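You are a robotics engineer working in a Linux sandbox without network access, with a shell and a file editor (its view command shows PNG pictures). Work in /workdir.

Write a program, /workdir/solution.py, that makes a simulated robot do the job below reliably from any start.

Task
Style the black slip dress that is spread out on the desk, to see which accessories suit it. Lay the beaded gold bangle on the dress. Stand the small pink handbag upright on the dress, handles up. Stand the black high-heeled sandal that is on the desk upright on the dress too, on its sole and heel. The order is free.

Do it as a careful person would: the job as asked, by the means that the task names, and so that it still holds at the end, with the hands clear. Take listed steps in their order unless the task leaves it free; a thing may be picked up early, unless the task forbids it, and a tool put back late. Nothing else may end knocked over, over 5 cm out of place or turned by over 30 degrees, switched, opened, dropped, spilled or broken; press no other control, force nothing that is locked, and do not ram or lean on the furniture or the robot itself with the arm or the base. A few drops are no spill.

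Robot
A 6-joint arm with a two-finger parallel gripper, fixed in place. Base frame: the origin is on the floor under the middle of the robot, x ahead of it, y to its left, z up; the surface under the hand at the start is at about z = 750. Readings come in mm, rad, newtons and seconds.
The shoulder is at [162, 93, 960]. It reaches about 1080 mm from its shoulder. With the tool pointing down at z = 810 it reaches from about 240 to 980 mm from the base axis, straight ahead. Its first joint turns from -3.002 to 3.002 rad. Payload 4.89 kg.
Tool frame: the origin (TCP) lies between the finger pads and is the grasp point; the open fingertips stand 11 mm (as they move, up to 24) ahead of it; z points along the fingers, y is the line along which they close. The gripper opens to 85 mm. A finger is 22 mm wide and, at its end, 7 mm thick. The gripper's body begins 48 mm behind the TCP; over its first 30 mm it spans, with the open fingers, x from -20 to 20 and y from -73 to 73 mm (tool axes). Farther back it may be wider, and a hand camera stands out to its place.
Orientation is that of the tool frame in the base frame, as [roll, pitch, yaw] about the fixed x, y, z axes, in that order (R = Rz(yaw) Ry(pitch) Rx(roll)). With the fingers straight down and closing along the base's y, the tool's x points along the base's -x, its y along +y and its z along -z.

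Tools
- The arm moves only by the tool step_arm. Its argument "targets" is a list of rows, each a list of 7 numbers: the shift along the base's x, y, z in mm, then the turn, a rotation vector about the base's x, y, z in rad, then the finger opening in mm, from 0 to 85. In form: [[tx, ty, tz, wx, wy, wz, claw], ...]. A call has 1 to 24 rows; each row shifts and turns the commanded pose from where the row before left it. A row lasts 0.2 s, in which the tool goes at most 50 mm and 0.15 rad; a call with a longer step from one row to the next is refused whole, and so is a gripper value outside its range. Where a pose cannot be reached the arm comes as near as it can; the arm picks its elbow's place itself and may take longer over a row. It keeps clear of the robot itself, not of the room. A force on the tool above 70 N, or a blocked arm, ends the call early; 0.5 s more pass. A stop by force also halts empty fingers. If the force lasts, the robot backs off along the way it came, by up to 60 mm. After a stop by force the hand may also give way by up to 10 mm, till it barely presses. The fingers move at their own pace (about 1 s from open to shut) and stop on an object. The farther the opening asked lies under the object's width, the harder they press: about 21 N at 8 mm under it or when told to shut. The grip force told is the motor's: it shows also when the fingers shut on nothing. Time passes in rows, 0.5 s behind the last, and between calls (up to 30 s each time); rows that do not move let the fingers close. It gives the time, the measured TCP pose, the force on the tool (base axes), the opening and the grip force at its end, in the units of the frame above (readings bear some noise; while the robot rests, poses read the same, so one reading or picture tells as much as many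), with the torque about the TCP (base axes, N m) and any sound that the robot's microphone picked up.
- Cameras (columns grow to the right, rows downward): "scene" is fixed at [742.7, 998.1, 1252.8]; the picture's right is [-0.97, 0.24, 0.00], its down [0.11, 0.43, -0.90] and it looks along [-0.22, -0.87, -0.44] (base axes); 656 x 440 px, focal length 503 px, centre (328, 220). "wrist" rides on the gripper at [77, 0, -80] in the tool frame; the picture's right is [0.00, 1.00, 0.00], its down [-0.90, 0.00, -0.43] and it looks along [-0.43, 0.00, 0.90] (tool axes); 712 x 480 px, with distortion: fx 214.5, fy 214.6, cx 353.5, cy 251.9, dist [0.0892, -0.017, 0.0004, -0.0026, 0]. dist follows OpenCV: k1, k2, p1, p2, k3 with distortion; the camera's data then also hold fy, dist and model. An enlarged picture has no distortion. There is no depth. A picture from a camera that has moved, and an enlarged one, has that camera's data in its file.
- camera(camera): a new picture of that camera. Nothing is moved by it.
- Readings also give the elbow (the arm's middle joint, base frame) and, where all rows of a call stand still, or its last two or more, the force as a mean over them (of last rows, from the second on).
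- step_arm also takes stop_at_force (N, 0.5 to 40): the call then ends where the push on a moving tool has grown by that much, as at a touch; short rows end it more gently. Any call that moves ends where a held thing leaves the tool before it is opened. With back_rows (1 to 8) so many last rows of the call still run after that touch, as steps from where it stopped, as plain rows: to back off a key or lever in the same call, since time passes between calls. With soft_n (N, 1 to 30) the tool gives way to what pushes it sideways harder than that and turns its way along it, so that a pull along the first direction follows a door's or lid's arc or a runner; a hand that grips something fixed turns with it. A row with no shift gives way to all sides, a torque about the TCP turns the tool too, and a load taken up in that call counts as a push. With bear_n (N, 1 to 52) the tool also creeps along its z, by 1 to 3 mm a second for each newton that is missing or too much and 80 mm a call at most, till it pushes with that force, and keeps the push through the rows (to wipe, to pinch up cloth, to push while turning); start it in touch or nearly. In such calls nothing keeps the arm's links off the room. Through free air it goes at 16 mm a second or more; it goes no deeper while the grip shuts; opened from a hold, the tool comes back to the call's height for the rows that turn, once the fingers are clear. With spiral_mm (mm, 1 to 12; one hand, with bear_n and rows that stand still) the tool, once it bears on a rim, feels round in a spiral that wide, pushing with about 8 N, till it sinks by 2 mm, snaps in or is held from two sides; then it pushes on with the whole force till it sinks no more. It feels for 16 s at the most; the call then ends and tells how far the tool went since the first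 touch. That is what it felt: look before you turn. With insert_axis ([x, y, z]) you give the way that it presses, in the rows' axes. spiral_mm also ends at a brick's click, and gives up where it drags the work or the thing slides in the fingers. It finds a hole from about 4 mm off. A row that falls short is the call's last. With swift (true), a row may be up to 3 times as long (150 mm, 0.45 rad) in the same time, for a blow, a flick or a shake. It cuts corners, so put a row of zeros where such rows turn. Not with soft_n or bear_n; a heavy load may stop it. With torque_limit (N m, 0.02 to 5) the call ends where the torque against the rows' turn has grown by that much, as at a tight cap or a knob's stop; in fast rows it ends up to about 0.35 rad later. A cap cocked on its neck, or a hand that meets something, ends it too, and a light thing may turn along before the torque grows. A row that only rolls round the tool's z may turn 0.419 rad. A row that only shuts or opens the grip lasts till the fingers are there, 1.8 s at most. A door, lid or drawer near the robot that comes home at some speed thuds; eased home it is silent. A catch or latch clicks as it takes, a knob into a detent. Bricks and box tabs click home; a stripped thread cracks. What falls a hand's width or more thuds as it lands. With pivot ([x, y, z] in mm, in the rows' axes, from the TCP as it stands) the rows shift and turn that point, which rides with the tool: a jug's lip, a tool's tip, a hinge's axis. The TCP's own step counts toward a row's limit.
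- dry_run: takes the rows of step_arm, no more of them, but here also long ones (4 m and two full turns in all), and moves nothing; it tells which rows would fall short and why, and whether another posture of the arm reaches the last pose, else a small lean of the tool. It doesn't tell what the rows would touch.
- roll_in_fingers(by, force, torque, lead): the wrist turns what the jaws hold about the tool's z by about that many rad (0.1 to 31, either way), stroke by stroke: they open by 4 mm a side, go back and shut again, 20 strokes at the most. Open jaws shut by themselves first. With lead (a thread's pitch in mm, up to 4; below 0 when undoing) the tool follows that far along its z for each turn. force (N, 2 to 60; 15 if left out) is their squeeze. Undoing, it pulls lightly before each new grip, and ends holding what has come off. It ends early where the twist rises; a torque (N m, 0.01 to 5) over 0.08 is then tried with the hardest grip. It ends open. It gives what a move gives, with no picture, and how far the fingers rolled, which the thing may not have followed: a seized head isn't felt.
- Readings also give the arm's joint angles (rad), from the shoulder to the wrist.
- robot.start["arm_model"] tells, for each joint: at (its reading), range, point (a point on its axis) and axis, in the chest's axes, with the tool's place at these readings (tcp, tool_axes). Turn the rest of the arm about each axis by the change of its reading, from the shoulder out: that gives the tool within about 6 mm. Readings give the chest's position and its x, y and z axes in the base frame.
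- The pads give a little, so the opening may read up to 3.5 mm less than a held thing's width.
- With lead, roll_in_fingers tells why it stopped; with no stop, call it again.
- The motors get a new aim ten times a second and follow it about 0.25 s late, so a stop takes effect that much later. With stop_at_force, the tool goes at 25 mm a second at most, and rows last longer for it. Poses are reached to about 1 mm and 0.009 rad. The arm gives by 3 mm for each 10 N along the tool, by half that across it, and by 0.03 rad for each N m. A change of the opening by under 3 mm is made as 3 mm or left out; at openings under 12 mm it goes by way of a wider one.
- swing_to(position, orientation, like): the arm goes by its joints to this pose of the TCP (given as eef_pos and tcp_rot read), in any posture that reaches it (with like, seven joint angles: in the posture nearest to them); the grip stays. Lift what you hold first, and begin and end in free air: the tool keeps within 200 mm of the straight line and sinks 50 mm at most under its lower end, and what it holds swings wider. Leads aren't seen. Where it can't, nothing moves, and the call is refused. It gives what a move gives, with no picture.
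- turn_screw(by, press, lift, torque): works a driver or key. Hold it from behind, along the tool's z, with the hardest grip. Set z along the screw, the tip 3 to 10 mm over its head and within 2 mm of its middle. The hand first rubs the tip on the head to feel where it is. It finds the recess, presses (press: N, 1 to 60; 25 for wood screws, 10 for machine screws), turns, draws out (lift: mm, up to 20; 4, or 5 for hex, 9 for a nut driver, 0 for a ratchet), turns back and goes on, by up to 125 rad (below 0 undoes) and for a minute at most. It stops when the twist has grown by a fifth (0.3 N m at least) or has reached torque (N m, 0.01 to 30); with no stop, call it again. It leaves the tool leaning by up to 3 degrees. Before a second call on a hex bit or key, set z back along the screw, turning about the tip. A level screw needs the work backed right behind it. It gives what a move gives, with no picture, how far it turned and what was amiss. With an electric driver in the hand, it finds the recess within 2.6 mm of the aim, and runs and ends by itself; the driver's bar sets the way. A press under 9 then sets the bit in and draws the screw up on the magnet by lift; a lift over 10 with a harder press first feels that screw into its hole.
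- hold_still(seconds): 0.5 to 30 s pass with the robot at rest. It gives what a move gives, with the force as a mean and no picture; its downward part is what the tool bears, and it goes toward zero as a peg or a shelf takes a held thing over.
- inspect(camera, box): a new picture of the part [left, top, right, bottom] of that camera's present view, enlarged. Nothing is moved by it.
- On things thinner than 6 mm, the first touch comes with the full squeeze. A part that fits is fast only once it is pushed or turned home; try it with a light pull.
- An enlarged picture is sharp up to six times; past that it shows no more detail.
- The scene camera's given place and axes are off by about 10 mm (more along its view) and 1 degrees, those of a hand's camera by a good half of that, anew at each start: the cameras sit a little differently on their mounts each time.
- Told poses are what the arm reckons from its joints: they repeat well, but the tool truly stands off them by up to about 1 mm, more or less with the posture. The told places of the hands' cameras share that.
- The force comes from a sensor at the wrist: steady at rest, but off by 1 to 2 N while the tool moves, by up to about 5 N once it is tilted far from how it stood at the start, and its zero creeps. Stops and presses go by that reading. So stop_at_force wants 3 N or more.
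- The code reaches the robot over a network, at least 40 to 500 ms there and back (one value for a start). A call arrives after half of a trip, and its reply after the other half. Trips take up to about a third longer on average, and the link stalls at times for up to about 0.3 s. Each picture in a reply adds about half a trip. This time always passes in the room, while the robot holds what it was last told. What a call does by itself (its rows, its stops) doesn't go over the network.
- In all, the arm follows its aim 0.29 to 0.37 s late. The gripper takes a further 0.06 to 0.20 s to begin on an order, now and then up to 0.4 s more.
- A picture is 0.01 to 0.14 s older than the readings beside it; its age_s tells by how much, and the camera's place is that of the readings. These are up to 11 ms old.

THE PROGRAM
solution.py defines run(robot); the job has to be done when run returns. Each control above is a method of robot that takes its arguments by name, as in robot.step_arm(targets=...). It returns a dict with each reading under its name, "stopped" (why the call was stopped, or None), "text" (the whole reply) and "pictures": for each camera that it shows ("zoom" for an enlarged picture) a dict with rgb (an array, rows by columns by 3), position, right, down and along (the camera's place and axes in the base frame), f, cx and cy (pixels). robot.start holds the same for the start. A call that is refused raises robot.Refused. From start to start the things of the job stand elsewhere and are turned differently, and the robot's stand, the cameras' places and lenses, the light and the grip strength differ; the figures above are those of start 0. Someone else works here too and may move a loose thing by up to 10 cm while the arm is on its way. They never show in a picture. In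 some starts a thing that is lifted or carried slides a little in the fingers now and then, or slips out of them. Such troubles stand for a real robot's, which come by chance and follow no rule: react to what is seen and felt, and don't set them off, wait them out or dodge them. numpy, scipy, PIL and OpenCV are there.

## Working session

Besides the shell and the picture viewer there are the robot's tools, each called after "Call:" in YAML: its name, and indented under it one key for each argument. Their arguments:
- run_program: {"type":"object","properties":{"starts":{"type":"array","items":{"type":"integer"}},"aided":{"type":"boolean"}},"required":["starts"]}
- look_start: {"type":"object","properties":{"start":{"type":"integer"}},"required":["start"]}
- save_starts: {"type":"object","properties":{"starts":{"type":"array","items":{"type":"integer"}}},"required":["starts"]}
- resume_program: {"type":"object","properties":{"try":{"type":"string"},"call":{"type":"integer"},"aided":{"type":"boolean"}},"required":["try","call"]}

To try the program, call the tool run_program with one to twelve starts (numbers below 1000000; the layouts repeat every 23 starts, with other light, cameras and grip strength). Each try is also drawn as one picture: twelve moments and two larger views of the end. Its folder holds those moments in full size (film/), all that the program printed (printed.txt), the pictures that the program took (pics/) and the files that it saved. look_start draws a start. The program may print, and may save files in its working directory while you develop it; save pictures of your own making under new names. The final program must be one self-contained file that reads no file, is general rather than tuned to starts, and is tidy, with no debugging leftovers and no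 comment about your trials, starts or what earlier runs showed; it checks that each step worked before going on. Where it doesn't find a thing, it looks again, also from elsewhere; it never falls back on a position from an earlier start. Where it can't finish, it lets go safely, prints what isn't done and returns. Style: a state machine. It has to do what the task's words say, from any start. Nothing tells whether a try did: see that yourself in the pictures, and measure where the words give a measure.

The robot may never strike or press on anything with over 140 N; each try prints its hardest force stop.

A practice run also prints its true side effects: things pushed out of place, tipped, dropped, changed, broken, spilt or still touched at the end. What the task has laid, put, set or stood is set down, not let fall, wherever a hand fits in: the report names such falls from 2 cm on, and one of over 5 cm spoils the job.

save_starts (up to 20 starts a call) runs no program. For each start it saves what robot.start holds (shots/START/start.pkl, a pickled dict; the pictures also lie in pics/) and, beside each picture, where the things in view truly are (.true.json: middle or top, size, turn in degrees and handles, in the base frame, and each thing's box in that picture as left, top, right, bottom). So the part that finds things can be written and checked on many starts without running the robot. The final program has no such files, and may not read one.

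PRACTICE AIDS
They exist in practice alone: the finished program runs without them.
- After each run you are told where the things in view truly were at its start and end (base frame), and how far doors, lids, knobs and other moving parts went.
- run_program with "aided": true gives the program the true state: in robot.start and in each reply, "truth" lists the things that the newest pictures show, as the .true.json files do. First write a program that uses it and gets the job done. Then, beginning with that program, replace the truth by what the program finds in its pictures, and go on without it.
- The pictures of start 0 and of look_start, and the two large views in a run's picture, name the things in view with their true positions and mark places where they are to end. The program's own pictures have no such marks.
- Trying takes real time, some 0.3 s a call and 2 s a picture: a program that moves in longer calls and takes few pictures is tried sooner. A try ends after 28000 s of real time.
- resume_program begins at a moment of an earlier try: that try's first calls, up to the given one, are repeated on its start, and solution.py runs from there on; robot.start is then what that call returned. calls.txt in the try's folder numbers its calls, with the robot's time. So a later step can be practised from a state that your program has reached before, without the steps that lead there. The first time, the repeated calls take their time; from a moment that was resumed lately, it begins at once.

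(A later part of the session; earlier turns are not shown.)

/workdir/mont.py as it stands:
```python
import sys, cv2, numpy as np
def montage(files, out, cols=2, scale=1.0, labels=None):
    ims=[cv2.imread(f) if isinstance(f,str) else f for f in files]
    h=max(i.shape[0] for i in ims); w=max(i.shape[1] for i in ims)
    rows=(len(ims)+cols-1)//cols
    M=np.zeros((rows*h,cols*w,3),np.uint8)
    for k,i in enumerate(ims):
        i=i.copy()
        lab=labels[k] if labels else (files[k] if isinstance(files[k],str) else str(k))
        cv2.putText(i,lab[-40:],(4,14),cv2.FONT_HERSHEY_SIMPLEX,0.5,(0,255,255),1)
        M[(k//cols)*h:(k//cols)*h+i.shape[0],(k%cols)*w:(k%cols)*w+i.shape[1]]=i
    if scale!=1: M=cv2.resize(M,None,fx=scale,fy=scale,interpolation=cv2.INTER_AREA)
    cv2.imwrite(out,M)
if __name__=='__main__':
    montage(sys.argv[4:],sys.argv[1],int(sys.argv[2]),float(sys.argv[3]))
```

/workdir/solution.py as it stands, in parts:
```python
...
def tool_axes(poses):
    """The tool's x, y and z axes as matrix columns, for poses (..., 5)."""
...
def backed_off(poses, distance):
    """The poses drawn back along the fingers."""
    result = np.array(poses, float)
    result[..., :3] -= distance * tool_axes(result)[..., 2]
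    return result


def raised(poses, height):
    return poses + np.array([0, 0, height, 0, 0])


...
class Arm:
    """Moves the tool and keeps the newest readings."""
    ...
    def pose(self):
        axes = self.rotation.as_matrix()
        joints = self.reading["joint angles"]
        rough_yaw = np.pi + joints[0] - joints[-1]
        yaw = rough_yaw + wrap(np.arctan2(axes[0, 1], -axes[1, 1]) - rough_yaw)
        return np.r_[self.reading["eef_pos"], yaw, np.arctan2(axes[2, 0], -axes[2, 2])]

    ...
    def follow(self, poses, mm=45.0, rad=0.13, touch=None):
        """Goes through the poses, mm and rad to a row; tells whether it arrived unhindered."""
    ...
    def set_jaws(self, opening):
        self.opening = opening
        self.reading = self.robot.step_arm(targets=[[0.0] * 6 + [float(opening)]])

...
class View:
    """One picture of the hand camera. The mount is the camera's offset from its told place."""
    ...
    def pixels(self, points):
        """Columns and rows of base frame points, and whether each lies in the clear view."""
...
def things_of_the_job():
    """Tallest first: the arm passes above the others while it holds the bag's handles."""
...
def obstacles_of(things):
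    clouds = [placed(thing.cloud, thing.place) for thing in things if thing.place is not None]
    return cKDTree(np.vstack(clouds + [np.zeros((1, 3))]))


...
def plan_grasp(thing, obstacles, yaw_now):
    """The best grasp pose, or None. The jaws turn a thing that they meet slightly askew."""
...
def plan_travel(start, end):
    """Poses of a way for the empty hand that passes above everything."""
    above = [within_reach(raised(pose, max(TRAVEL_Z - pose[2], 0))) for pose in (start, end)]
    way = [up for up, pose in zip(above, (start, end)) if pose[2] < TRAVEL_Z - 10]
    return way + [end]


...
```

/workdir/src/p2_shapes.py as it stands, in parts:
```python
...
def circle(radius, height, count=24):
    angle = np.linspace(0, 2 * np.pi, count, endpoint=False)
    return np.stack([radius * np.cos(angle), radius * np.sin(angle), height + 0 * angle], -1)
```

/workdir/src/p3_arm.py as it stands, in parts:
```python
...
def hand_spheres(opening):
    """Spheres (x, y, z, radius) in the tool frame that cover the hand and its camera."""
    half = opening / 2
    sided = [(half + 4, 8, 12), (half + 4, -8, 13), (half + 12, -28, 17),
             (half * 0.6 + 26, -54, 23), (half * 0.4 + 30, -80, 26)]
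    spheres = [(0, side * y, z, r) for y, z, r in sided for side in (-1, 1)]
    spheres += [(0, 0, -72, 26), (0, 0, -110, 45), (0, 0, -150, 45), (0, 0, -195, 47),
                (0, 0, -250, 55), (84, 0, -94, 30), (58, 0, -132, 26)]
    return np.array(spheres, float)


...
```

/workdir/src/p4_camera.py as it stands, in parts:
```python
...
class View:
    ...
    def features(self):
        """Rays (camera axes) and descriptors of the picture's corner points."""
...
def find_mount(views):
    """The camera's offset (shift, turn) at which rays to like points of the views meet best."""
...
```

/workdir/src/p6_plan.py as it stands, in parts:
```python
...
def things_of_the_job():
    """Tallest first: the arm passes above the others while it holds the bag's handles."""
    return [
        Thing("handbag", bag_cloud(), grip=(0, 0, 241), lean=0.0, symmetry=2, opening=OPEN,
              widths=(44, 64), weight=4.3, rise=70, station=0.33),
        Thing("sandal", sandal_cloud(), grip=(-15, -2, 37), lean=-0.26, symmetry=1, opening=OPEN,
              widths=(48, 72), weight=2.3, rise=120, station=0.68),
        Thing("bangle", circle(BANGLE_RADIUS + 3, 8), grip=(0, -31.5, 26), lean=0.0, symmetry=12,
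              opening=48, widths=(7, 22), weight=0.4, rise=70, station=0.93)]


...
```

Call:
run_program:
  starts: [0,1,4,5,7,9]
  aided: true

```text
start 0: the program ran to its end; ended at 131 s after 82 calls; force stops 0; side effects: none; picture: runs/005_start0/film.png
truly, at the start (base frame, mm): beaded bangle middle [551.0, 491.0, 755.0], turned 16.0 degrees; slip dress middle [905.0, -1.0, 752.0], its own corners (two of the hem, then the upper outer ends) [[675.0, -373.0, 751.0], [1134.0, -374.0, 751.0], [1013.0, 549.0, 751.0], [798.0, 549.0, 751.0]], the middle of its top edge [905.0, 349.0, 751.0], 100% lying open; small handbag middle [438.0, -218.0, 876.0], turned -180.0 degrees; black evening sandal middle [559.0, 152.0, 833.0], turned 175.0 degrees
truly, at the end (base frame, mm): beaded bangle middle [931.0, 277.0, 759.0], turned 75.0 degrees; slip dress middle [916.0, -8.0, 752.0], its own corners (two of the hem, then the upper outer ends) [[657.0, -349.0, 751.0], [1134.0, -375.0, 751.0], [1009.0, 540.0, 751.0], [787.0, 520.0, 751.0]], the middle of its top edge [909.0, 334.0, 751.0], 100% lying open; small handbag middle [885.0, -149.0, 878.0], turned -180.0 degrees; black evening sandal middle [795.0, 110.0, 835.0], turned 174.0 degrees
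truly, parts that move: jewellery box lid turns from 0 (shut) to 105 (open) degrees: -0 at the start, -0 to -0 on the way, -0 at the end; notebook cover turns from 178 (shut) to 0 (open) degrees: 0 at the start, 0 to 0 on the way, 0 at the end
mount [-0.2 11.5 12.4] [2.15, -0.15, -0.39]
dress [ 675. -385.] [1140.  400.] 214.76731594914529
at t 25.3 p [438.5, -217.9, 991.5] F [0.0, -0.8, -0.2] w 85.0 gf 0.2  
shut t 28.7 p [438.2, -217.8, 991.6] F [-0.3, -0.8, 0.1] w 54.2 gf 21.0  
   weight 4.3
lifted t 31.3 p [438.2, -217.6, 1020.7] F [-0.2, -0.4, -4.1] w 54.2 gf 20.5  
    held handbag [438.0, -223.0, 905.0] -180.0 3 [774.0, 1035.0]
   way [ 661.6 -181.4] [ 885. -145.] [90.1 90.1 90. ]
   weight 3.5
carried t 38.1 p [885.3, -145.5, 1022.7] F [-0.1, 0.4, -3.3] w 54.2 gf 20.9  
    held handbag [884.0, -153.0, 906.0] 180.0 4 [774.0, 1039.0]
   push -2.3000000000000003 above 4.2000000000000455
down t 44.4 p [885.1, -144.9, 995.2] F [-0.1, -0.4, -2.1] w 54.2 gf 20.3  
    held handbag [885.0, -147.0, 879.0] -180.0 1 [752.0, 1007.0]
   margin handbag 139.21038961038957 0
at t 66.7 p [559.4, 137.7, 787.6] F [0.1, 0.9, 2.8] w 85.0 gf 0.0  
shut t 70.3 p [559.8, 137.8, 786.5] F [0.3, -0.1, -0.3] w 60.5 gf 20.7  
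   weight 2.7
lifted t 72.9 p [559.8, 137.5, 816.7] F [-0.5, 0.6, -1.4] w 60.5 gf 20.3  
    held sandal [559.0, 135.0, 862.0] 175.0 19 [744.0, 980.0]
   way [677.7 116.3] [795.7  94.9] [85.1 85.1 85. ]
   weight 2.4000000000000004
carried t 77.6 p [795.5, 95.1, 816.3] F [-0.1, -0.2, -1.1] w 60.1 gf 20.0  
    held sandal [795.0, 93.0, 862.0] 175.0 19 [744.0, 980.0]
   push -0.8 above 1.2000000000000455
down t 83.8 p [795.9, 95.3, 788.2] F [0.0, -0.4, 0.5] w 60.1 gf 20.2  
    held sandal [797.0, 109.0, 835.0] 174.0 1 [750.0, 920.0]
   margin sandal 62.03594024109407 1
at t 103.0 p [558.3, 520.9, 775.7] F [-0.1, -0.3, 0.8] w 48.4 gf 0.1  
shut t 105.7 p [558.3, 520.9, 775.8] F [-0.4, -0.4, 0.8] w 13.7 gf 21.0  
   weight 1.6
lifted t 108.3 p [558.3, 520.8, 805.5] F [-0.2, -0.1, -0.4] w 13.7 gf 20.7  
    held bangle [551.0, 491.0, 785.0] 15.0 0 [778.0, 793.0]
   way [732.8 408.9] [907.3 296.9] [166.1 196.1 226. ]
   weight 1.3
carried t 114.3 p [908.0, 296.6, 805.7] F [0.2, -0.4, -0.1] w 13.7 gf 21.2  
    held bangle [930.0, 275.0, 786.0] 75.0 0 [778.0, 793.0]
   push 1.0000000000000002 above 2.1000000000000227
down t 120.4 p [908.5, 297.5, 778.1] F [-0.2, -0.2, 2.2] w 13.7 gf 20.7  
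    held bangle [931.0, 277.0, 758.0] 75.0 0 [751.0, 765.0]
   margin bangle 35.77941267581795 1

start 1: the program ran to its end; ended at 128 s after 82 calls; force stops 0; side effects: none; picture: runs/005_start1/film.png
truly, at the start (base frame, mm): beaded bangle middle [582.0, 98.0, 755.0], turned 87.0 degrees; slip dress middle [905.0, 49.0, 752.0], its own corners (two of the hem, then the upper outer ends) [[675.0, -323.0, 751.0], [1134.0, -324.0, 751.0], [1013.0, 599.0, 751.0], [798.0, 599.0, 751.0]], the middle of its top edge [905.0, 399.0, 751.0], 100% lying open; small handbag middle [531.0, -85.0, 876.0], turned 129.0 degrees; black evening sandal middle [441.0, 191.0, 833.0], turned -1.0 degrees
truly, at the end (base frame, mm): beaded bangle middle [835.0, 381.0, 759.0], turned 116.0 degrees; slip dress middle [905.0, 49.0, 752.0], its own corners (two of the hem, then the upper outer ends) [[675.0, -323.0, 751.0], [1134.0, -324.0, 751.0], [1013.0, 599.0, 751.0], [798.0, 599.0, 751.0]], the middle of its top edge [905.0, 399.0, 751.0], 100% lying open; small handbag middle [879.0, -102.0, 878.0], turned 129.0 degrees; black evening sandal middle [834.0, 170.0, 836.0], turned -2.0 degrees
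truly, parts that move: jewellery box lid turns from 0 (shut) to 105 (open) degrees: -0 at the start, -0 to -0 on the way, -0 at the end
mount [  3.5   1.  -21.9] [0.01, -0.32, 0.56]
dress [ 685. -355.] [1150.  470.] 225.0
at t 24.4 p [531.3, -84.8, 990.5] F [-0.2, -0.1, 0.7] w 85.2 gf 0.0  
shut t 28.0 p [531.3, -84.8, 990.8] F [-0.1, 0.0, 0.7] w 54.3 gf 38.6  
   weight 4.3999999999999995
lifted t 30.6 p [530.7, -84.5, 1020.0] F [-0.3, -0.6, -3.8] w 54.0 gf 38.3  
    held handbag [530.0, -85.0, 905.0] 129.0 0 [779.0, 1031.0]
   way [705.6 -92.4] [ 880. -100.] [219. 219. 219.]
   weight 4.8999999999999995
carried t 36.0 p [880.4, -100.7, 1021.1] F [-0.5, 0.1, -4.3] w 54.0 gf 38.0  
    held handbag [880.0, -102.0, 906.0] 129.0 0 [780.0, 1033.0]
   push -2.0 above 2.7000000000000455
down t 42.4 p [880.9, -100.8, 993.7] F [-1.0, -0.9, -1.4] w 54.0 gf 38.7  
    held handbag [880.0, -102.0, 879.0] 129.0 1 [752.0, 1005.0]
   margin handbag 97.07159270785955 0
at t 61.6 p [439.0, 205.4, 787.5] F [-0.5, -0.5, 0.9] w 85.2 gf 0.2  
shut t 65.2 p [439.0, 205.8, 787.9] F [-1.2, -0.2, 1.4] w 60.1 gf 37.9  
   weight 2.5
lifted t 67.9 p [438.7, 206.0, 817.2] F [0.3, -0.4, -1.9] w 60.1 gf 38.1  
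    held sandal [439.0, 192.0, 863.0] -2.0 0 [779.0, 947.0]
   way [498.1 335.4] [833.3 185. ] [269. 269. 269.]
   weight 2.3
carried t 75.1 p [833.2, 186.1, 818.2] F [-0.5, 0.1, -1.7] w 60.1 gf 38.2  
    held sandal [834.0, 172.0, 864.0] -2.0 0 [780.0, 948.0]
   push -1.2 above 3.5
down t 81.3 p [833.6, 185.4, 790.5] F [-0.5, -0.9, -0.6] w 60.1 gf 37.9  
    held sandal [834.0, 171.0, 836.0] -2.0 1 [752.0, 921.0]
   margin sandal 86.91453525000597 0
at t 99.5 p [583.1, 129.7, 775.5] F [-0.4, -0.5, 0.6] w 48.0 gf 0.0  
shut t 102.4 p [583.1, 129.7, 775.5] F [-0.3, -0.5, 0.4] w 15.6 gf 38.7  
   weight 0.7
lifted t 105.0 p [582.6, 129.6, 805.8] F [-0.3, 0.2, -0.2] w 15.6 gf 38.8  
    held bangle [581.0, 99.0, 786.0] 86.0 0 [779.0, 793.0]
   way [701.9 338.9] [820.7 408.1] [176.9 192.  207. ]
   weight 0.2
carried t 110.7 p [820.3, 408.4, 805.6] F [0.2, -0.7, 0.3] w 15.6 gf 38.8  
    held bangle [834.0, 381.0, 786.0] 116.0 0 [778.0, 793.0]
   push 1.1 above 1.2999999999999545
down t 116.9 p [820.8, 408.7, 777.3] F [-0.7, 0.0, 1.6] w 15.6 gf 39.1  
    held bangle [835.0, 381.0, 758.0] 116.0 1 [750.0, 766.0]
   margin bangle 22.86180643376202 1

start 4: the program ran to its end; ended at 142 s after 82 calls; force stops 0; side effects: none; picture: runs/005_start4/film.png
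truly, at the start (base frame, mm): beaded bangle middle [549.0, 402.0, 755.0], turned -46.0 degrees; slip dress middle [855.0, -51.0, 752.0], its own corners (two of the hem, then the upper outer ends) [[625.0, -423.0, 751.0], [1084.0, -424.0, 751.0], [963.0, 499.0, 751.0], [748.0, 499.0, 751.0]], the middle of its top edge [855.0, 299.0, 751.0], 100% lying open; small handbag middle [500.0, -509.0, 876.0], turned 127.0 degrees; black evening sandal middle [472.0, -52.0, 833.0], turned -141.0 degrees
truly, at the end (base frame, mm): beaded bangle middle [925.0, 241.0, 759.0], turned -46.0 degrees; slip dress middle [855.0, -51.0, 752.0], its own corners (two of the hem, then the upper outer ends) [[625.0, -423.0, 751.0], [1084.0, -424.0, 751.0], [963.0, 499.0, 751.0], [748.0, 499.0, 751.0]], the middle of its top edge [855.0, 299.0, 751.0], 100% lying open; small handbag middle [803.0, -197.0, 878.0], turned 127.0 degrees; black evening sandal middle [880.0, 62.0, 836.0], turned -141.0 degrees
truly, parts that move: lint roller drum turns from 0 (shut) to 360 (open) degrees: 0 at the start, 0 to 0 on the way, 0 at the end; jewellery box lid turns from 0 (shut) to 105 (open) degrees: -0 at the start, -0 to -0 on the way, -0 at the end; notebook cover turns from 178 (shut) to 0 (open) degrees: 0 at the start, 0 to 0 on the way, 0 at the end
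mount [-0.  -3.9  5.1] [0.54, -0.12, 0.51]
dress [ 625. -435.] [1075.  355.] 215.05813167606567
at t 25.9 p [499.0, -508.6, 991.2] F [-0.3, 0.0, -0.1] w 85.1 gf 0.0  
shut t 30.1 p [499.1, -508.8, 991.4] F [-0.1, -0.4, -0.1] w 54.4 gf 37.9  
   weight 4.4
lifted t 33.0 p [499.3, -508.8, 1021.3] F [-0.2, 0.3, -4.4] w 54.4 gf 37.5  
    held handbag [500.0, -509.0, 906.0] 127.0 0 [780.0, 1032.0]
   way [ 652.  -351.9] [ 805. -195.] [217.3 217.1 217. ]
   weight 4.0
carried t 39.9 p [805.1, -194.6, 1021.3] F [-0.5, -0.3, -4.0] w 54.4 gf 37.3  
    held handbag [804.0, -197.0, 905.0] 127.0 2 [776.0, 1034.0]
   push -2.3 above 4.2000000000000455
down t 46.5 p [805.3, -194.9, 995.2] F [-0.8, -0.2, -2.3] w 54.4 gf 37.6  
    held handbag [804.0, -196.0, 879.0] 127.0 1 [752.0, 1006.0]
   margin handbag 82.00963801128108 0
at t 67.6 p [483.5, -62.6, 788.1] F [-0.8, 0.3, 1.0] w 85.1 gf 0.1 stopped in row 20: the force on the tool changed by as much as was asked; the commanded pose now lies on the row's line, as far along as the tool got 
shut t 71.7 p [483.5, -62.6, 788.5] F [-0.2, 0.0, 0.7] w 59.5 gf 36.8  
   weight 3.1
lifted t 74.6 p [483.0, -62.4, 818.3] F [-0.5, -0.2, -2.2] w 59.5 gf 37.0  
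    held sandal [473.0, -51.0, 863.0] -141.0 1 [779.0, 947.0]
   way [687.2  -6.5] [891.   49.6] [128.9 128.9 129. ]
   weight 2.3
carried t 81.6 p [891.1, 49.5, 818.2] F [-0.6, -0.4, -1.4] w 59.5 gf 37.0  
    held sandal [881.0, 61.0, 863.0] -141.0 0 [779.0, 947.0]
   push -0.9 above 3.7000000000000455
down t 88.4 p [891.3, 50.0, 790.7] F [-0.3, -0.1, 0.0] w 59.5 gf 37.0  
    held sandal [881.0, 61.0, 836.0] -141.0 0 [752.0, 920.0]
   margin sandal 88.97451018277476 0
at t 109.3 p [541.3, 432.9, 775.5] F [-0.1, 0.1, 0.6] w 48.3 gf 0.1  
shut t 112.8 p [541.3, 432.8, 775.6] F [0.0, 0.3, 0.4] w 13.6 gf 37.9  
   weight 0.8
lifted t 115.8 p [541.2, 432.4, 805.1] F [0.0, 0.2, -0.3] w 13.6 gf 37.8  
    held bangle [549.0, 403.0, 785.0] -46.0 0 [778.0, 792.0]
   way [729.3 351.7] [917.4 270.6] [193.9 193.9 194. ]
   weight 0.6
carried t 122.5 p [917.3, 270.7, 806.1] F [-0.3, 0.0, -0.1] w 13.6 gf 37.4  
    held bangle [925.0, 241.0, 786.0] -46.0 0 [779.0, 794.0]
   push 1.2 above 1.7000000000000455
down t 129.6 p [917.5, 270.9, 777.7] F [-0.1, 0.3, 1.7] w 13.6 gf 38.1  
    held bangle [925.0, 241.0, 758.0] -46.0 0 [750.0, 765.0]
   margin bangle 42.67775782256076 0

start 5: the program ran to its end; ended at 132 s after 82 calls; force stops 0; side effects: none; picture: runs/005_start5/film.png
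truly, at the start (base frame, mm): beaded bangle middle [556.0, 506.0, 755.0], turned -113.0 degrees; slip dress middle [955.0, 49.0, 752.0], its own corners (two of the hem, then the upper outer ends) [[725.0, -323.0, 751.0], [1184.0, -324.0, 751.0], [1063.0, 599.0, 751.0], [848.0, 599.0, 751.0]], the middle of its top edge [955.0, 399.0, 751.0], 100% lying open; small handbag middle [674.0, -374.0, 876.0], turned -1.0 degrees; black evening sandal middle [556.0, -117.0, 833.0], turned 127.0 degrees
truly, at the end (base frame, mm): beaded bangle middle [888.0, 397.0, 758.0], turned -53.0 degrees; slip dress middle [967.0, 35.0, 753.0], its own corners (two of the hem, then the upper outer ends) [[710.0, -297.0, 751.0], [1185.0, -325.0, 751.0], [1060.0, 582.0, 751.0], [820.0, 528.0, 751.0]], the middle of its top edge [948.0, 372.0, 751.0], 97% lying open; small handbag middle [859.0, -111.0, 878.0], turned -2.0 degrees; black evening sandal middle [907.0, 169.0, 835.0], turned 171.0 degrees
truly, parts that move: lint roller drum turns from 0 (shut) to 360 (open) degrees: 0 at the start, 0 to 0 on the way, 0 at the end; jewellery box lid turns from 0 (shut) to 105 (open) degrees: -0 at the start, -0 to -0 on the way, -0 at the end; notebook cover turns from 178 (shut) to 0 (open) degrees: 0 at the start, 0 to 0 on the way, 0 at the end
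mount [  1.3  21.3 -21.8] [-1.18, 0.5, -0.29]
dress [ 755. -385.] [1255.  500.] 238.53720883753127
at t 27.3 p [674.1, -374.0, 990.2] F [0.1, 0.2, 0.0] w 85.2 gf 0.1  
shut t 30.6 p [673.8, -374.0, 990.6] F [-0.3, 0.1, 0.5] w 54.4 gf 22.4  
   weight 4.3999999999999995
lifted t 33.2 p [674.0, -374.0, 1020.8] F [0.0, -0.2, -4.3] w 54.4 gf 22.5  
    held handbag [674.0, -369.0, 906.0] -1.0 3 [775.0, 1036.0]
   way [ 766.9 -244.5] [ 860. -115.] [269. 269. 269.]
   weight 3.7
carried t 38.4 p [859.6, -114.8, 1020.2] F [0.0, -0.2, -3.6] w 54.4 gf 22.4  
    held handbag [860.0, -108.0, 905.0] -1.0 4 [773.0, 1037.0]
   push -2.3000000000000003 above 3.1000000000000227
down t 44.3 p [859.6, -114.8, 994.1] F [0.0, 0.1, -2.2] w 54.4 gf 22.4  
    held handbag [859.0, -113.0, 879.0] -1.0 1 [752.0, 1007.0]
   margin handbag 53.29106621501148 0
at t 65.6 p [545.4, -127.0, 786.1] F [0.8, 0.6, 0.3] w 85.2 gf 0.0  
shut t 68.9 p [545.6, -126.8, 786.3] F [0.4, 0.9, 0.5] w 60.9 gf 23.3  
   weight 1.5999999999999999
lifted t 71.4 p [545.9, -127.6, 816.5] F [0.5, 1.1, -1.4] w 60.4 gf 22.9  
    held sandal [543.0, -128.0, 862.0] 127.0 18 [744.0, 980.0]
   way [851. 154.] [904.9 154.9] [37.2 59.6 82. ]
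   weight 0.6000000000000001
carried t 78.4 p [905.5, 155.3, 816.3] F [-0.2, 0.4, -0.4] w 60.4 gf 22.1  
    held sandal [904.0, 154.0, 861.0] 171.0 18 [744.0, 978.0]
   push 0.6000000000000001 above 1.8999999999999773
down t 84.4 p [905.7, 155.1, 788.9] F [0.4, 0.1, 0.8] w 60.4 gf 22.1  
    held sandal [907.0, 169.0, 835.0] 171.0 1 [750.0, 920.0]
   margin sandal 87.53728632990054 1
at t 103.6 p [551.6, 537.2, 775.8] F [0.0, 0.1, 0.0] w 48.5 gf 0.1  
shut t 106.2 p [551.7, 537.2, 775.8] F [0.0, 0.0, -0.1] w 13.6 gf 23.4  
   weight 0.4
lifted t 108.7 p [551.4, 537.3, 805.7] F [0.3, 0.1, -0.4] w 13.6 gf 22.5  
    held bangle [555.0, 508.0, 786.0] -113.0 0 [778.0, 793.0]
   way [706.4 472.3] [861.  407.3] [187.1 217.1 247. ]
   weight 0.2
carried t 113.8 p [860.7, 407.5, 805.5] F [-0.4, 0.2, -0.2] w 13.6 gf 22.8  
    held bangle [888.0, 396.0, 785.0] -53.0 0 [778.0, 793.0]
   push 1.0 above 1.8999999999999773
down t 119.9 p [860.8, 407.9, 777.9] F [0.2, 0.2, 1.0] w 13.6 gf 23.1  
    held bangle [889.0, 396.0, 758.0] -53.0 2 [749.0, 766.0]
   margin bangle 23.77674539478859 4

start 7: the program ran to its end; ended at 139 s after 82 calls; force stops 0; side effects: none; picture: runs/005_start7/film.png
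truly, at the start (base frame, mm): beaded bangle middle [485.0, 317.0, 755.0], turned -93.0 degrees; slip dress middle [955.0, -1.0, 752.0], its own corners (two of the hem, then the upper outer ends) [[725.0, -373.0, 751.0], [1184.0, -374.0, 751.0], [1063.0, 549.0, 751.0], [848.0, 549.0, 751.0]], the middle of its top edge [955.0, 349.0, 751.0], 100% lying open; small handbag middle [560.0, -445.0, 876.0], turned -98.0 degrees; black evening sandal middle [624.0, 49.0, 833.0], turned 160.0 degrees
truly, at the end (base frame, mm): beaded bangle middle [865.0, 326.0, 759.0], turned -93.0 degrees; slip dress middle [958.0, -7.0, 753.0], its own corners (two of the hem, then the upper outer ends) [[701.0, -353.0, 751.0], [1184.0, -374.0, 751.0], [1063.0, 543.0, 751.0], [839.0, 521.0, 751.0]], the middle of its top edge [951.0, 339.0, 751.0], 100% lying open; small handbag middle [883.0, -154.0, 878.0], turned -98.0 degrees; black evening sandal middle [881.0, 115.0, 835.0], turned 160.0 degrees
truly, parts that move: lint roller drum turns from 0 (shut) to 360 (open) degrees: 0 at the start, 0 to 0 on the way, 0 at the end
mount [ 1.7  6.3 -0.2] [1.01, -0.07, 0.14]
dress [ 730. -395.] [1185.  410.] 217.83020910791964
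at t 28.5 p [560.2, -445.5, 991.1] F [-0.8, 0.3, -0.1] w 85.1 gf 0.1  
shut t 32.3 p [560.2, -445.3, 991.3] F [-0.8, 0.6, -0.1] w 54.5 gf 20.8  
   weight 4.4
lifted t 35.1 p [560.2, -445.4, 1020.8] F [-0.6, 0.0, -4.5] w 54.5 gf 20.4  
    held handbag [567.0, -446.0, 905.0] -98.0 4 [773.0, 1036.0]
   way [ 720.1 -300.1] [ 880. -155.] [171.9 171.9 172. ]
   weight 4.4
carried t 41.6 p [880.2, -155.0, 1021.3] F [0.2, -0.3, -4.5] w 54.5 gf 20.7  
    held handbag [889.0, -155.0, 905.0] -98.0 5 [771.0, 1039.0]
   push -2.9 above 4.2999999999999545
down t 48.0 p [880.3, -154.7, 995.3] F [0.8, 0.3, -3.0] w 54.5 gf 20.1  
    held handbag [882.0, -155.0, 879.0] -98.0 1 [752.0, 1007.0]
   margin handbag 52.15560172289829 0
at t 69.3 p [619.9, 33.5, 788.0] F [0.1, 1.0, 2.3] w 85.1 gf 0.2  
shut t 73.1 p [619.8, 33.7, 787.9] F [-1.2, 0.9, 3.6] w 60.1 gf 20.6  
   weight 2.6
lifted t 75.9 p [620.1, 33.7, 817.7] F [-0.3, 0.7, -0.9] w 60.1 gf 20.7  
    held sandal [619.0, 33.0, 862.0] 160.0 19 [744.0, 980.0]
   way [748.3  67. ] [876.7 100.2] [70. 70. 70.]
   weight 1.9
carried t 81.4 p [876.6, 100.6, 817.5] F [-0.3, 0.8, -0.2] w 59.7 gf 20.5  
    held sandal [875.0, 100.0, 862.0] 160.0 18 [744.0, 979.0]
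   push 0.0 above 2.7999999999999545
down t 88.0 p [877.0, 100.6, 789.8] F [-1.2, -0.1, 1.7] w 59.7 gf 19.9  
    held sandal [881.0, 115.0, 835.0] 160.0 1 [750.0, 920.0]
   margin sandal 77.7499683132658 1
at t 108.6 p [487.0, 348.6, 776.3] F [-0.1, 0.3, -0.5] w 47.9 gf 0.0  
shut t 111.7 p [487.0, 348.6, 776.3] F [-0.1, 0.1, -0.5] w 15.8 gf 20.9  
   weight 0.2
lifted t 114.6 p [487.0, 349.3, 805.9] F [0.0, 0.3, -0.5] w 15.8 gf 21.1  
    held bangle [485.0, 319.0, 786.0] -93.0 0 [778.0, 793.0]
   way [676.8 352.5] [866.6 356.5] [177. 177. 177.]
   weight 0.39999999999999997
carried t 120.6 p [866.9, 356.5, 806.1] F [-0.5, 0.2, -0.7] w 15.8 gf 21.0  
    held bangle [865.0, 326.0, 785.0] -93.0 0 [778.0, 792.0]
   push 1.3 above 2.7999999999999545
down t 127.4 p [866.8, 356.8, 778.8] F [0.0, 0.2, 1.0] w 15.8 gf 21.2  
    held bangle [865.0, 326.0, 758.0] -93.0 0 [751.0, 765.0]
   margin bangle 22.980973383936497 1

start 9: the program ran to its end; ended at 150 s after 83 calls; force stops 0; side effects: none; picture: runs/005_start9/film.png
truly, at the start (base frame, mm): beaded bangle middle [464.0, 314.0, 755.0], turned 119.0 degrees; slip dress middle [855.0, -51.0, 752.0], its own corners (two of the hem, then the upper outer ends) [[625.0, -423.0, 751.0], [1084.0, -424.0, 751.0], [963.0, 499.0, 751.0], [748.0, 499.0, 751.0]], the middle of its top edge [855.0, 299.0, 751.0], 100% lying open; small handbag middle [433.0, -321.0, 876.0], turned 151.0 degrees; black evening sandal middle [491.0, -54.0, 833.0], turned 92.0 degrees
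truly, at the end (base frame, mm): beaded bangle middle [780.0, 241.0, 759.0], turned 118.0 degrees; slip dress middle [854.0, -50.0, 752.0], its own corners (two of the hem, then the upper outer ends) [[625.0, -423.0, 751.0], [1085.0, -423.0, 751.0], [963.0, 497.0, 751.0], [747.0, 497.0, 751.0]], the middle of its top edge [853.0, 298.0, 751.0], 100% lying open; small handbag middle [839.0, -212.0, 878.0], turned 150.0 degrees; black evening sandal middle [826.0, 59.0, 836.0], turned 106.0 degrees
truly, parts that move: jewellery box lid turns from 0 (shut) to 105 (open) degrees: -0 at the start, -0 to -0 on the way, -0 at the end
mount [-1.7 -3.2  0.3] [-0.63, -0.19, -0.02]
dress [ 630. -450.] [1090.  365.] 225.0
at t 30.2 p [432.9, -321.6, 990.5] F [0.0, 0.0, 0.5] w 85.3 gf 0.1  
shut t 34.1 p [432.7, -321.5, 990.8] F [-0.8, 0.0, 0.6] w 54.4 gf 25.5  
   weight 4.0
lifted t 37.1 p [433.0, -321.5, 1021.1] F [0.5, 0.3, -3.9] w 54.4 gf 26.1  
    held handbag [432.0, -324.0, 906.0] 151.0 2 [777.0, 1034.0]
   way [ 636.4 -265.8] [ 840. -210.] [241.1 241.1 241. ]
   weight 4.0
carried t 43.9 p [840.0, -209.5, 1020.8] F [0.1, 0.2, -3.9] w 54.4 gf 26.1  
    held handbag [838.0, -214.0, 905.0] 151.0 3 [774.0, 1036.0]
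   push -2.7 above 3.8999999999999773
down t 50.5 p [840.3, -210.0, 994.9] F [-0.4, -0.4, -2.6] w 54.4 gf 25.5  
    held handbag [840.0, -211.0, 879.0] 150.0 1 [752.0, 1006.0]
   margin handbag 134.80663543895142 0
at t 75.3 p [475.9, -56.2, 788.2] F [0.1, 0.8, 2.6] w 85.3 gf 0.1  
shut t 79.2 p [475.9, -56.0, 787.3] F [-0.1, 1.1, 0.6] w 60.1 gf 25.2  
   weight 4.4
lifted t 82.1 p [475.8, -55.8, 817.4] F [-0.5, 0.9, -1.7] w 60.1 gf 25.3  
    held sandal [490.0, -55.0, 863.0] 91.0 1 [779.0, 948.0]
   way [643.6  -1.1] [811.2  53.7] [ 2.1  9.5 17. ]
   weight 4.4
carried t 88.6 p [810.5, 53.5, 817.2] F [-0.8, 0.6, -1.7] w 60.1 gf 25.8  
    held sandal [822.0, 58.0, 863.0] 106.0 3 [773.0, 953.0]
   push -1.3000000000000003 above 3.2000000000000455
down t 95.4 p [811.2, 53.5, 790.2] F [0.2, 1.3, 1.4] w 60.1 gf 25.4  
    held sandal [825.0, 58.0, 836.0] 106.0 0 [752.0, 920.0]
   margin sandal 60.23167140425507 0
at t 119.2 p [463.6, 344.1, 775.2] F [0.0, -0.3, -0.1] w 47.9 gf 0.0  
shut t 122.5 p [463.6, 344.1, 775.3] F [-0.1, -0.2, -0.1] w 13.7 gf 25.7  
   weight -0.1
lifted t 125.5 p [464.1, 344.3, 805.1] F [-0.2, 0.2, 0.0] w 13.7 gf 26.0  
    held bangle [464.0, 314.0, 786.0] 119.0 1 [778.0, 794.0]
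   way [622.1 307.8] [780.5 271.5] [179. 179. 179.]
   weight -0.30000000000000004
carried t 131.3 p [779.7, 271.6, 805.3] F [-0.2, -0.1, 0.2] w 13.7 gf 25.9  
    held bangle [780.0, 241.0, 785.0] 119.0 0 [778.0, 793.0]
   push 1.7000000000000002 above 1.6000000000000227
down t 138.0 p [780.1, 271.8, 777.6] F [-0.2, 0.1, 1.6] w 13.7 gf 26.2  
    held bangle [780.0, 242.0, 758.0] 119.0 0 [750.0, 765.0]
   margin bangle 53.7978322593562 0
```

```bash
cd /workdir; cat > dev/job_sandal.py <<'E'
def run(robot):
    arm = Arm(robot); things = things_of_the_job(); th = things[1]
    out = open('out.txt', 'w')
    def true():
        o = robot.camera(camera='scene'); q = [t for t in o['truth'] if 'sandal' in t['name']][0]
        return q, o
    def ft():
        arm.reading = robot.hold_still(seconds=2); return np.r_[arm.reading['force'], arm.reading['torque']]
    first = True
    for u, z, lean in ((-15, 37, 15), (-28, 47, 25), (-36, 53, 30), (-44, 58, 35), (-30, 44, 35)):
        q, o = true(); th.place = np.array([*q['centre'][:2], np.radians(q['yaw'] - 90)])
        th.grip = (u, -2, z); th.lean = -np.radians(lean)
        g = plan_grasp(th, obstacles_of([]), arm.pose[3]); h = backed_off(g, 110)
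        arm.follow(plan_travel(arm.pose, h) if first else [h]); first = False
        f0 = ft()
        ok = arm.follow([g], mm=6, touch=6); f1 = ft()
        v = View(o['pictures']['scene'], 85, np.zeros(6)); v.clear[:] = True
        a, b, _ = v.pixels(np.array([*th.place[:2], 860.]))
        robot.inspect(camera='scene', box=[int(a - 90), int(b - 60), int(a + 90), int(b + 60)])
        arm.set_jaws(0); f2 = ft()
        arm.follow([raised(arm.pose, 35)], mm=8); f3 = ft(); q2, _ = true()
        d = (np.array(q2['centre'][:2]) - th.place[:2]) @ [np.cos(th.place[2]), np.sin(th.place[2])]
        ax = tool_axes(g)[:, 1]
        print(u, z, lean, ok, 'at', (f1 - f0)[:3].round(1), 'shut', (f2 - f0)[:3].round(1), 'lift', (f3 - f0)[:3].round(1), 'Ty', round((f3 - f0)[3:] @ ax, 3), 'tilt', q2['tilt'], 'shift', round(d), 'w', arm.width, arm.reading['grip_force'], file=out)
        arm.follow([raised(g, -5)], mm=1.5, touch=4.4); arm.set_jaws(85)
        arm.follow([backed_off(arm.pose, 110)], mm=20)
E
cat src/p[1-6]*.py dev/job_sandal.py > solution.py
```

```text
(no output)
```

Call:
run_program:
  starts: [5]
  aided: true

```text
start 5: the program ran to its end; ended at 153 s after 71 calls; force stops 0; side effects: none; picture: runs/006_start5/film.png
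truly, at the start (base frame, mm): beaded bangle middle [556.0, 506.0, 755.0], turned -113.0 degrees; slip dress middle [955.0, 49.0, 752.0], its own corners (two of the hem, then the upper outer ends) [[725.0, -323.0, 751.0], [1184.0, -324.0, 751.0], [1063.0, 599.0, 751.0], [848.0, 599.0, 751.0]], the middle of its top edge [955.0, 399.0, 751.0], 100% lying open; small handbag middle [674.0, -374.0, 876.0], turned -1.0 degrees; black evening sandal middle [556.0, -117.0, 833.0], turned 127.0 degrees
truly, at the end (base frame, mm): beaded bangle middle [556.0, 506.0, 755.0], turned -113.0 degrees; slip dress middle [955.0, 49.0, 752.0], its own corners (two of the hem, then the upper outer ends) [[725.0, -323.0, 751.0], [1184.0, -324.0, 751.0], [1063.0, 599.0, 751.0], [848.0, 599.0, 751.0]], the middle of its top edge [955.0, 399.0, 751.0], 100% lying open; small handbag middle [674.0, -374.0, 876.0], turned -1.0 degrees; black evening sandal middle [560.0, -122.0, 833.0], turned 126.0 degrees
```

```bash
cd /workdir; d=$(ls -d runs/* | tail -1); cat $d/out.txt; python3 mont.py v/a.png 3 0.8 $d/pics/*zoom.png
```

```text
-15 37 15 False at [0.5 0.5 0.2] shut [-0.2  0.  -0.5] lift [ 0.1 -0.3 -2. ] Ty -0.04 tilt 22 shift -20 w 60.0 22.0
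-28 47 25 True at [ 0.1  0.2 -0.1] shut [ 0.3 -0.1  0.1] lift [ 0.2  0.6 -1.6] Ty -0.002 tilt 0 shift -1 w 57.1 23.0
-36 53 30 True at [0.6 0.2 0.4] shut [-0.3  0.   2.8] lift [ 0.5  0.2 -2.2] Ty -0.026 tilt 0 shift 0 w 56.8 21.8
-44 58 35 True at [0.4 0.3 0. ] shut [0.4 0.3 0.2] lift [ 0.3  0.7 -2.6] Ty -0.126 tilt 0 shift -1 w 56.4 22.0
-30 44 35 True at [-0.5 -0.2 -0.7] shut [-1.4  0.2  2.9] lift [-0.7  0.  -2.6] Ty 0.071 tilt 0 shift -1 w 57.1 22.6
```

View /workdir/v/a.png

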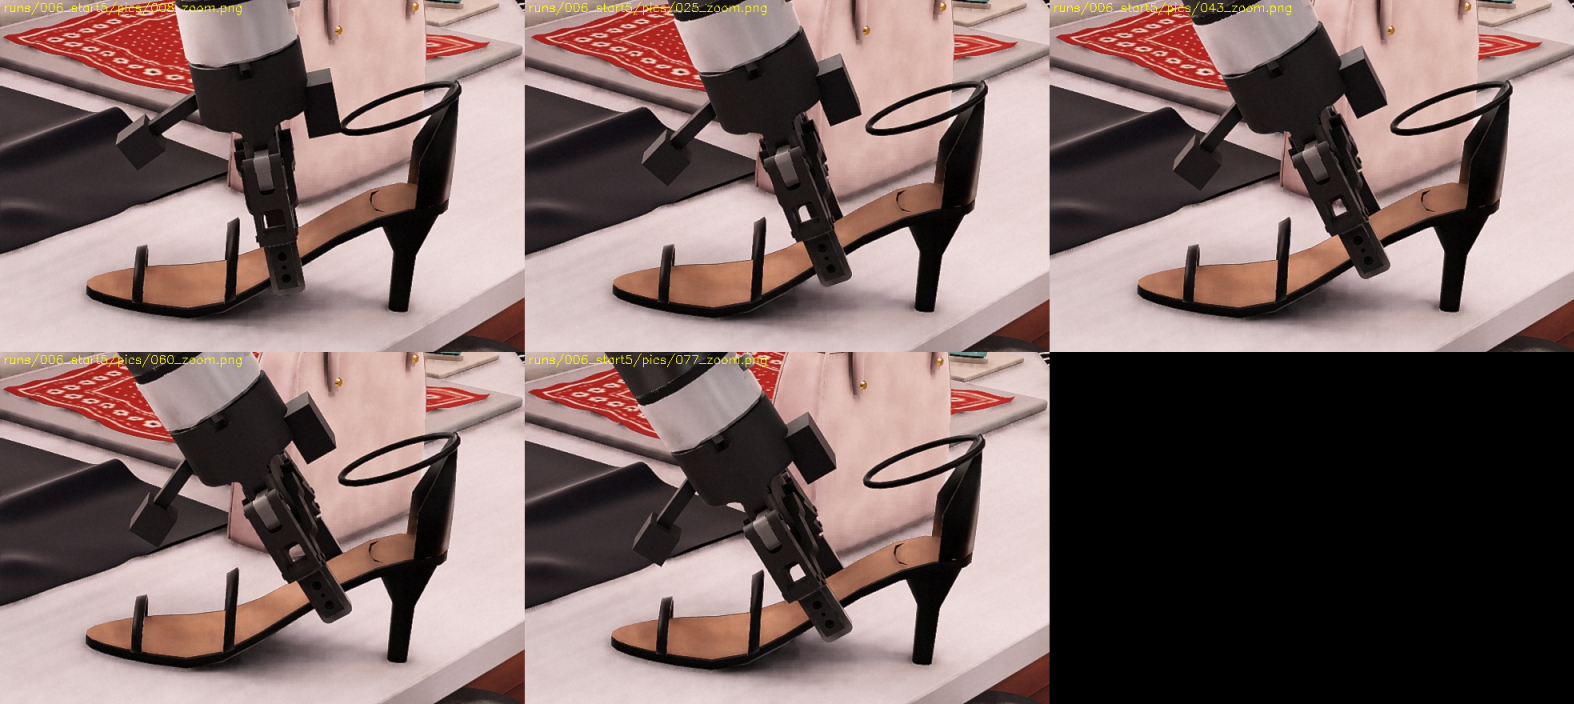

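```bash
cd /workdir; sed -i 's/grip=(-15, -2, 37), lean=-0.26/grip=(-33, -2, 50), lean=-0.52/' src/p6_plan.py
python3 - <<'E'
import re
s=open('/workdir/src/p3_arm.py').read()
s=s.replace("(0, 0, -250, 55), (84, 0, -94, 30), (58, 0, -132, 26)]","(0, 0, -250, 55), (82, 0, -90, 22), (55, 0, -105, 16), (-45, 0, -98, 22)]")
s=s.replace("(0, 0, -110, 45), (0, 0, -150, 45)","(0, 0, -112, 42), (0, 0, -150, 42)")
open('/workdir/src/p3_arm.py','w').write(s)
E
cat > dev/ld.py <<'E'
import pickle,glob,sys,time,numpy as np,cv2
sys.path.insert(0,'/workdir')
from mont import montage
import types
M=types.ModuleType('M'); sys.modules['M']=M
exec(''.join(open(f).read() for f in sorted(glob.glob('/workdir/src/p[1-6]*.py'))),M.__dict__)
globals().update({k:v for k,v in M.__dict__.items() if not k.startswith('__')})
np.set_printoptions(precision=1,suppress=True,linewidth=200)
NAMES = {'handbag': 'small handbag', 'sandal': 'black evening sandal', 'bangle': 'beaded bangle'}
def load(d):
    L=pickle.load(open(d+'/log.pkl','rb'))
    for l in L: l['picture']['rgb']=cv2.imdecode(l['picture']['rgb'],1)
    return L
def view(l,m=np.zeros(6)): return View(l['picture'],l['width'],m)
def fm(m): return str(m[:3].round(1).tolist())+str(np.degrees(m[3:]).round(2).tolist())
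def tplace(l,name):
    q=l['truth'].get(NAMES[name]); return None if q is None else np.array([*q['centre'][:2],np.radians(q['yaw']-90)])
E
cat > dev/t1.py <<'E'
from ld import *
for d in sorted(glob.glob('/workdir/runs/005*')):
    L=load(d); V=[view(l) for l in L]
    S=V[:5]; print(d[-8:],[len(v.features()[0]) for v in S])
    print('  all   ',fm(find_mount([v for v,l in zip(V,L) if l['tag'].split()[0] in('survey','high','hover','overview')])))
    print('  survey',fm(find_mount(S)))
    F=[v.features() for v in S]
    print('  ',[[sum(a.distance<0.75*b.distance for a,b in cv2.BFMatcher().knnMatch(F[i][1],F[j][1],2)) for j in range(i)] for i in range(5)])
L=load('/workdir/runs/005_start5')
ims=[]
for l in L[:9]+L[14:17]:
    v=view(l); im=v.rgb[...,::-1].copy(); e=v.clear^ndimage.binary_erosion(v.clear); im[e]=(0,255,0); ims.append(im)
montage(ims,'/workdir/v/a.png',4,0.65,[l['tag'] for l in L[:9]+L[14:17]])
E
python3 dev/t1.py
```

```text
5_start0 [534, 795, 575, 852, 333]
  all    [-5.7, -0.5, -0.9][0.25, 0.21, -0.27]
  survey [-0.2, 11.5, 12.4][2.15, -0.15, -0.39]
   [[], [55], [50, 16], [50, 30, 69], [26, 6, 38, 23]]
5_start1 [539, 741, 878, 814, 769]
  all    [3.8, -1.1, -16.7][0.42, -0.33, 0.63]
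  survey [3.5, 1.0, -21.9][0.01, -0.32, 0.56]
   [[], [29], [51, 28], [25, 22, 31], [27, 28, 90, 34]]
5_start4 [510, 738, 985, 1042, 904]
  all    [3.3, -4.1, -2.8][-0.25, -0.36, 0.49]
  survey [-0.0, -3.9, 5.1][0.54, -0.12, 0.51]
   [[], [35], [48, 25], [38, 29, 32], [33, 20, 104, 29]]
5_start5 [906, 1104, 1007, 794, 986]
  all    [7.3, 4.0, 2.7][-0.25, 0.5, -0.3]
  survey [1.3, 21.3, -21.8][-1.18, 0.5, -0.29]
   [[], [74], [97, 26], [26, 24, 30], [63, 15, 87, 37]]
5_start7 [724, 986, 837, 848, 521]
  all    [3.7, -2.0, -1.1][0.05, -0.3, -0.0]
  survey [1.7, 6.3, -0.2][1.01, -0.07, 0.14]
   [[], [33], [103, 16], [42, 38, 50], [38, 17, 97, 28]]
5_start9 [934, 975, 1201, 806, 441]
  all    [0.3, 4.0, 1.8][0.01, -0.33, -0.02]
  survey [-1.7, -3.2, 0.3][-0.63, -0.19, -0.02]
   [[], [43], [97, 25], [34, 29, 23], [23, 17, 49, 25]]
```

View /workdir/v/a.png

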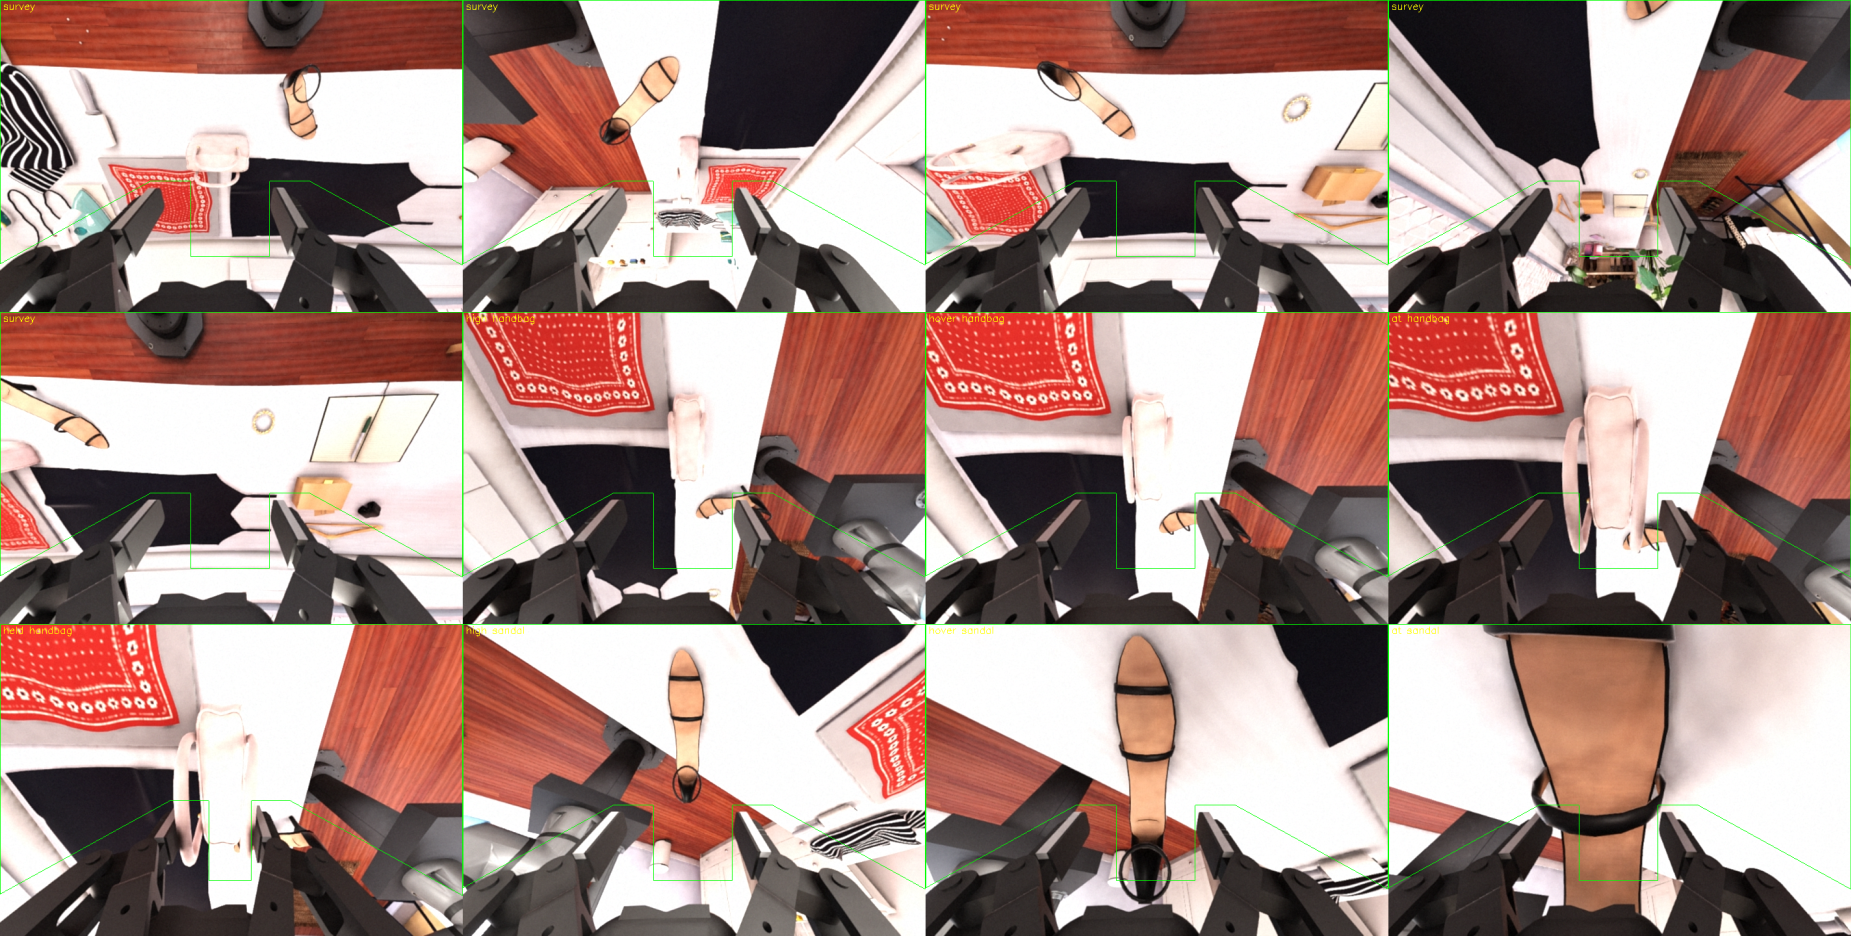

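```bash
cd /workdir; python3 - <<'E'
import pickle,numpy as np,cv2
S=pickle.load(open('runs/003_start2/shots.pkl','rb'))
im=np.percentile([s['pictures']['wrist']['rgb'].mean(2) for s in S if 'wrist' in s['pictures']],70,axis=0)
im=(255*(im/255)**0.6).astype(np.uint8)
x0,y0,k=150,270,4
c=cv2.cvtColor(cv2.resize(im[y0:480,x0:560],None,fx=k,fy=k,interpolation=cv2.INTER_CUBIC),cv2.COLOR_GRAY2BGR)
for x in range(160,560,20):
    cv2.putText(c,str(x),((x-x0)*k-12,12),0,0.45,(0,0,255))
    for y in range(280,480,20): cv2.circle(c,((x-x0)*k+2,(y-y0)*k+2),1,(0,0,255),-1)
for y in range(280,480,20): cv2.putText(c,str(y),(0,(y-y0)*k+6),0,0.45,(0,0,255))
cv2.imwrite('v/a.png',c)
E
```

```text
(no output)
```

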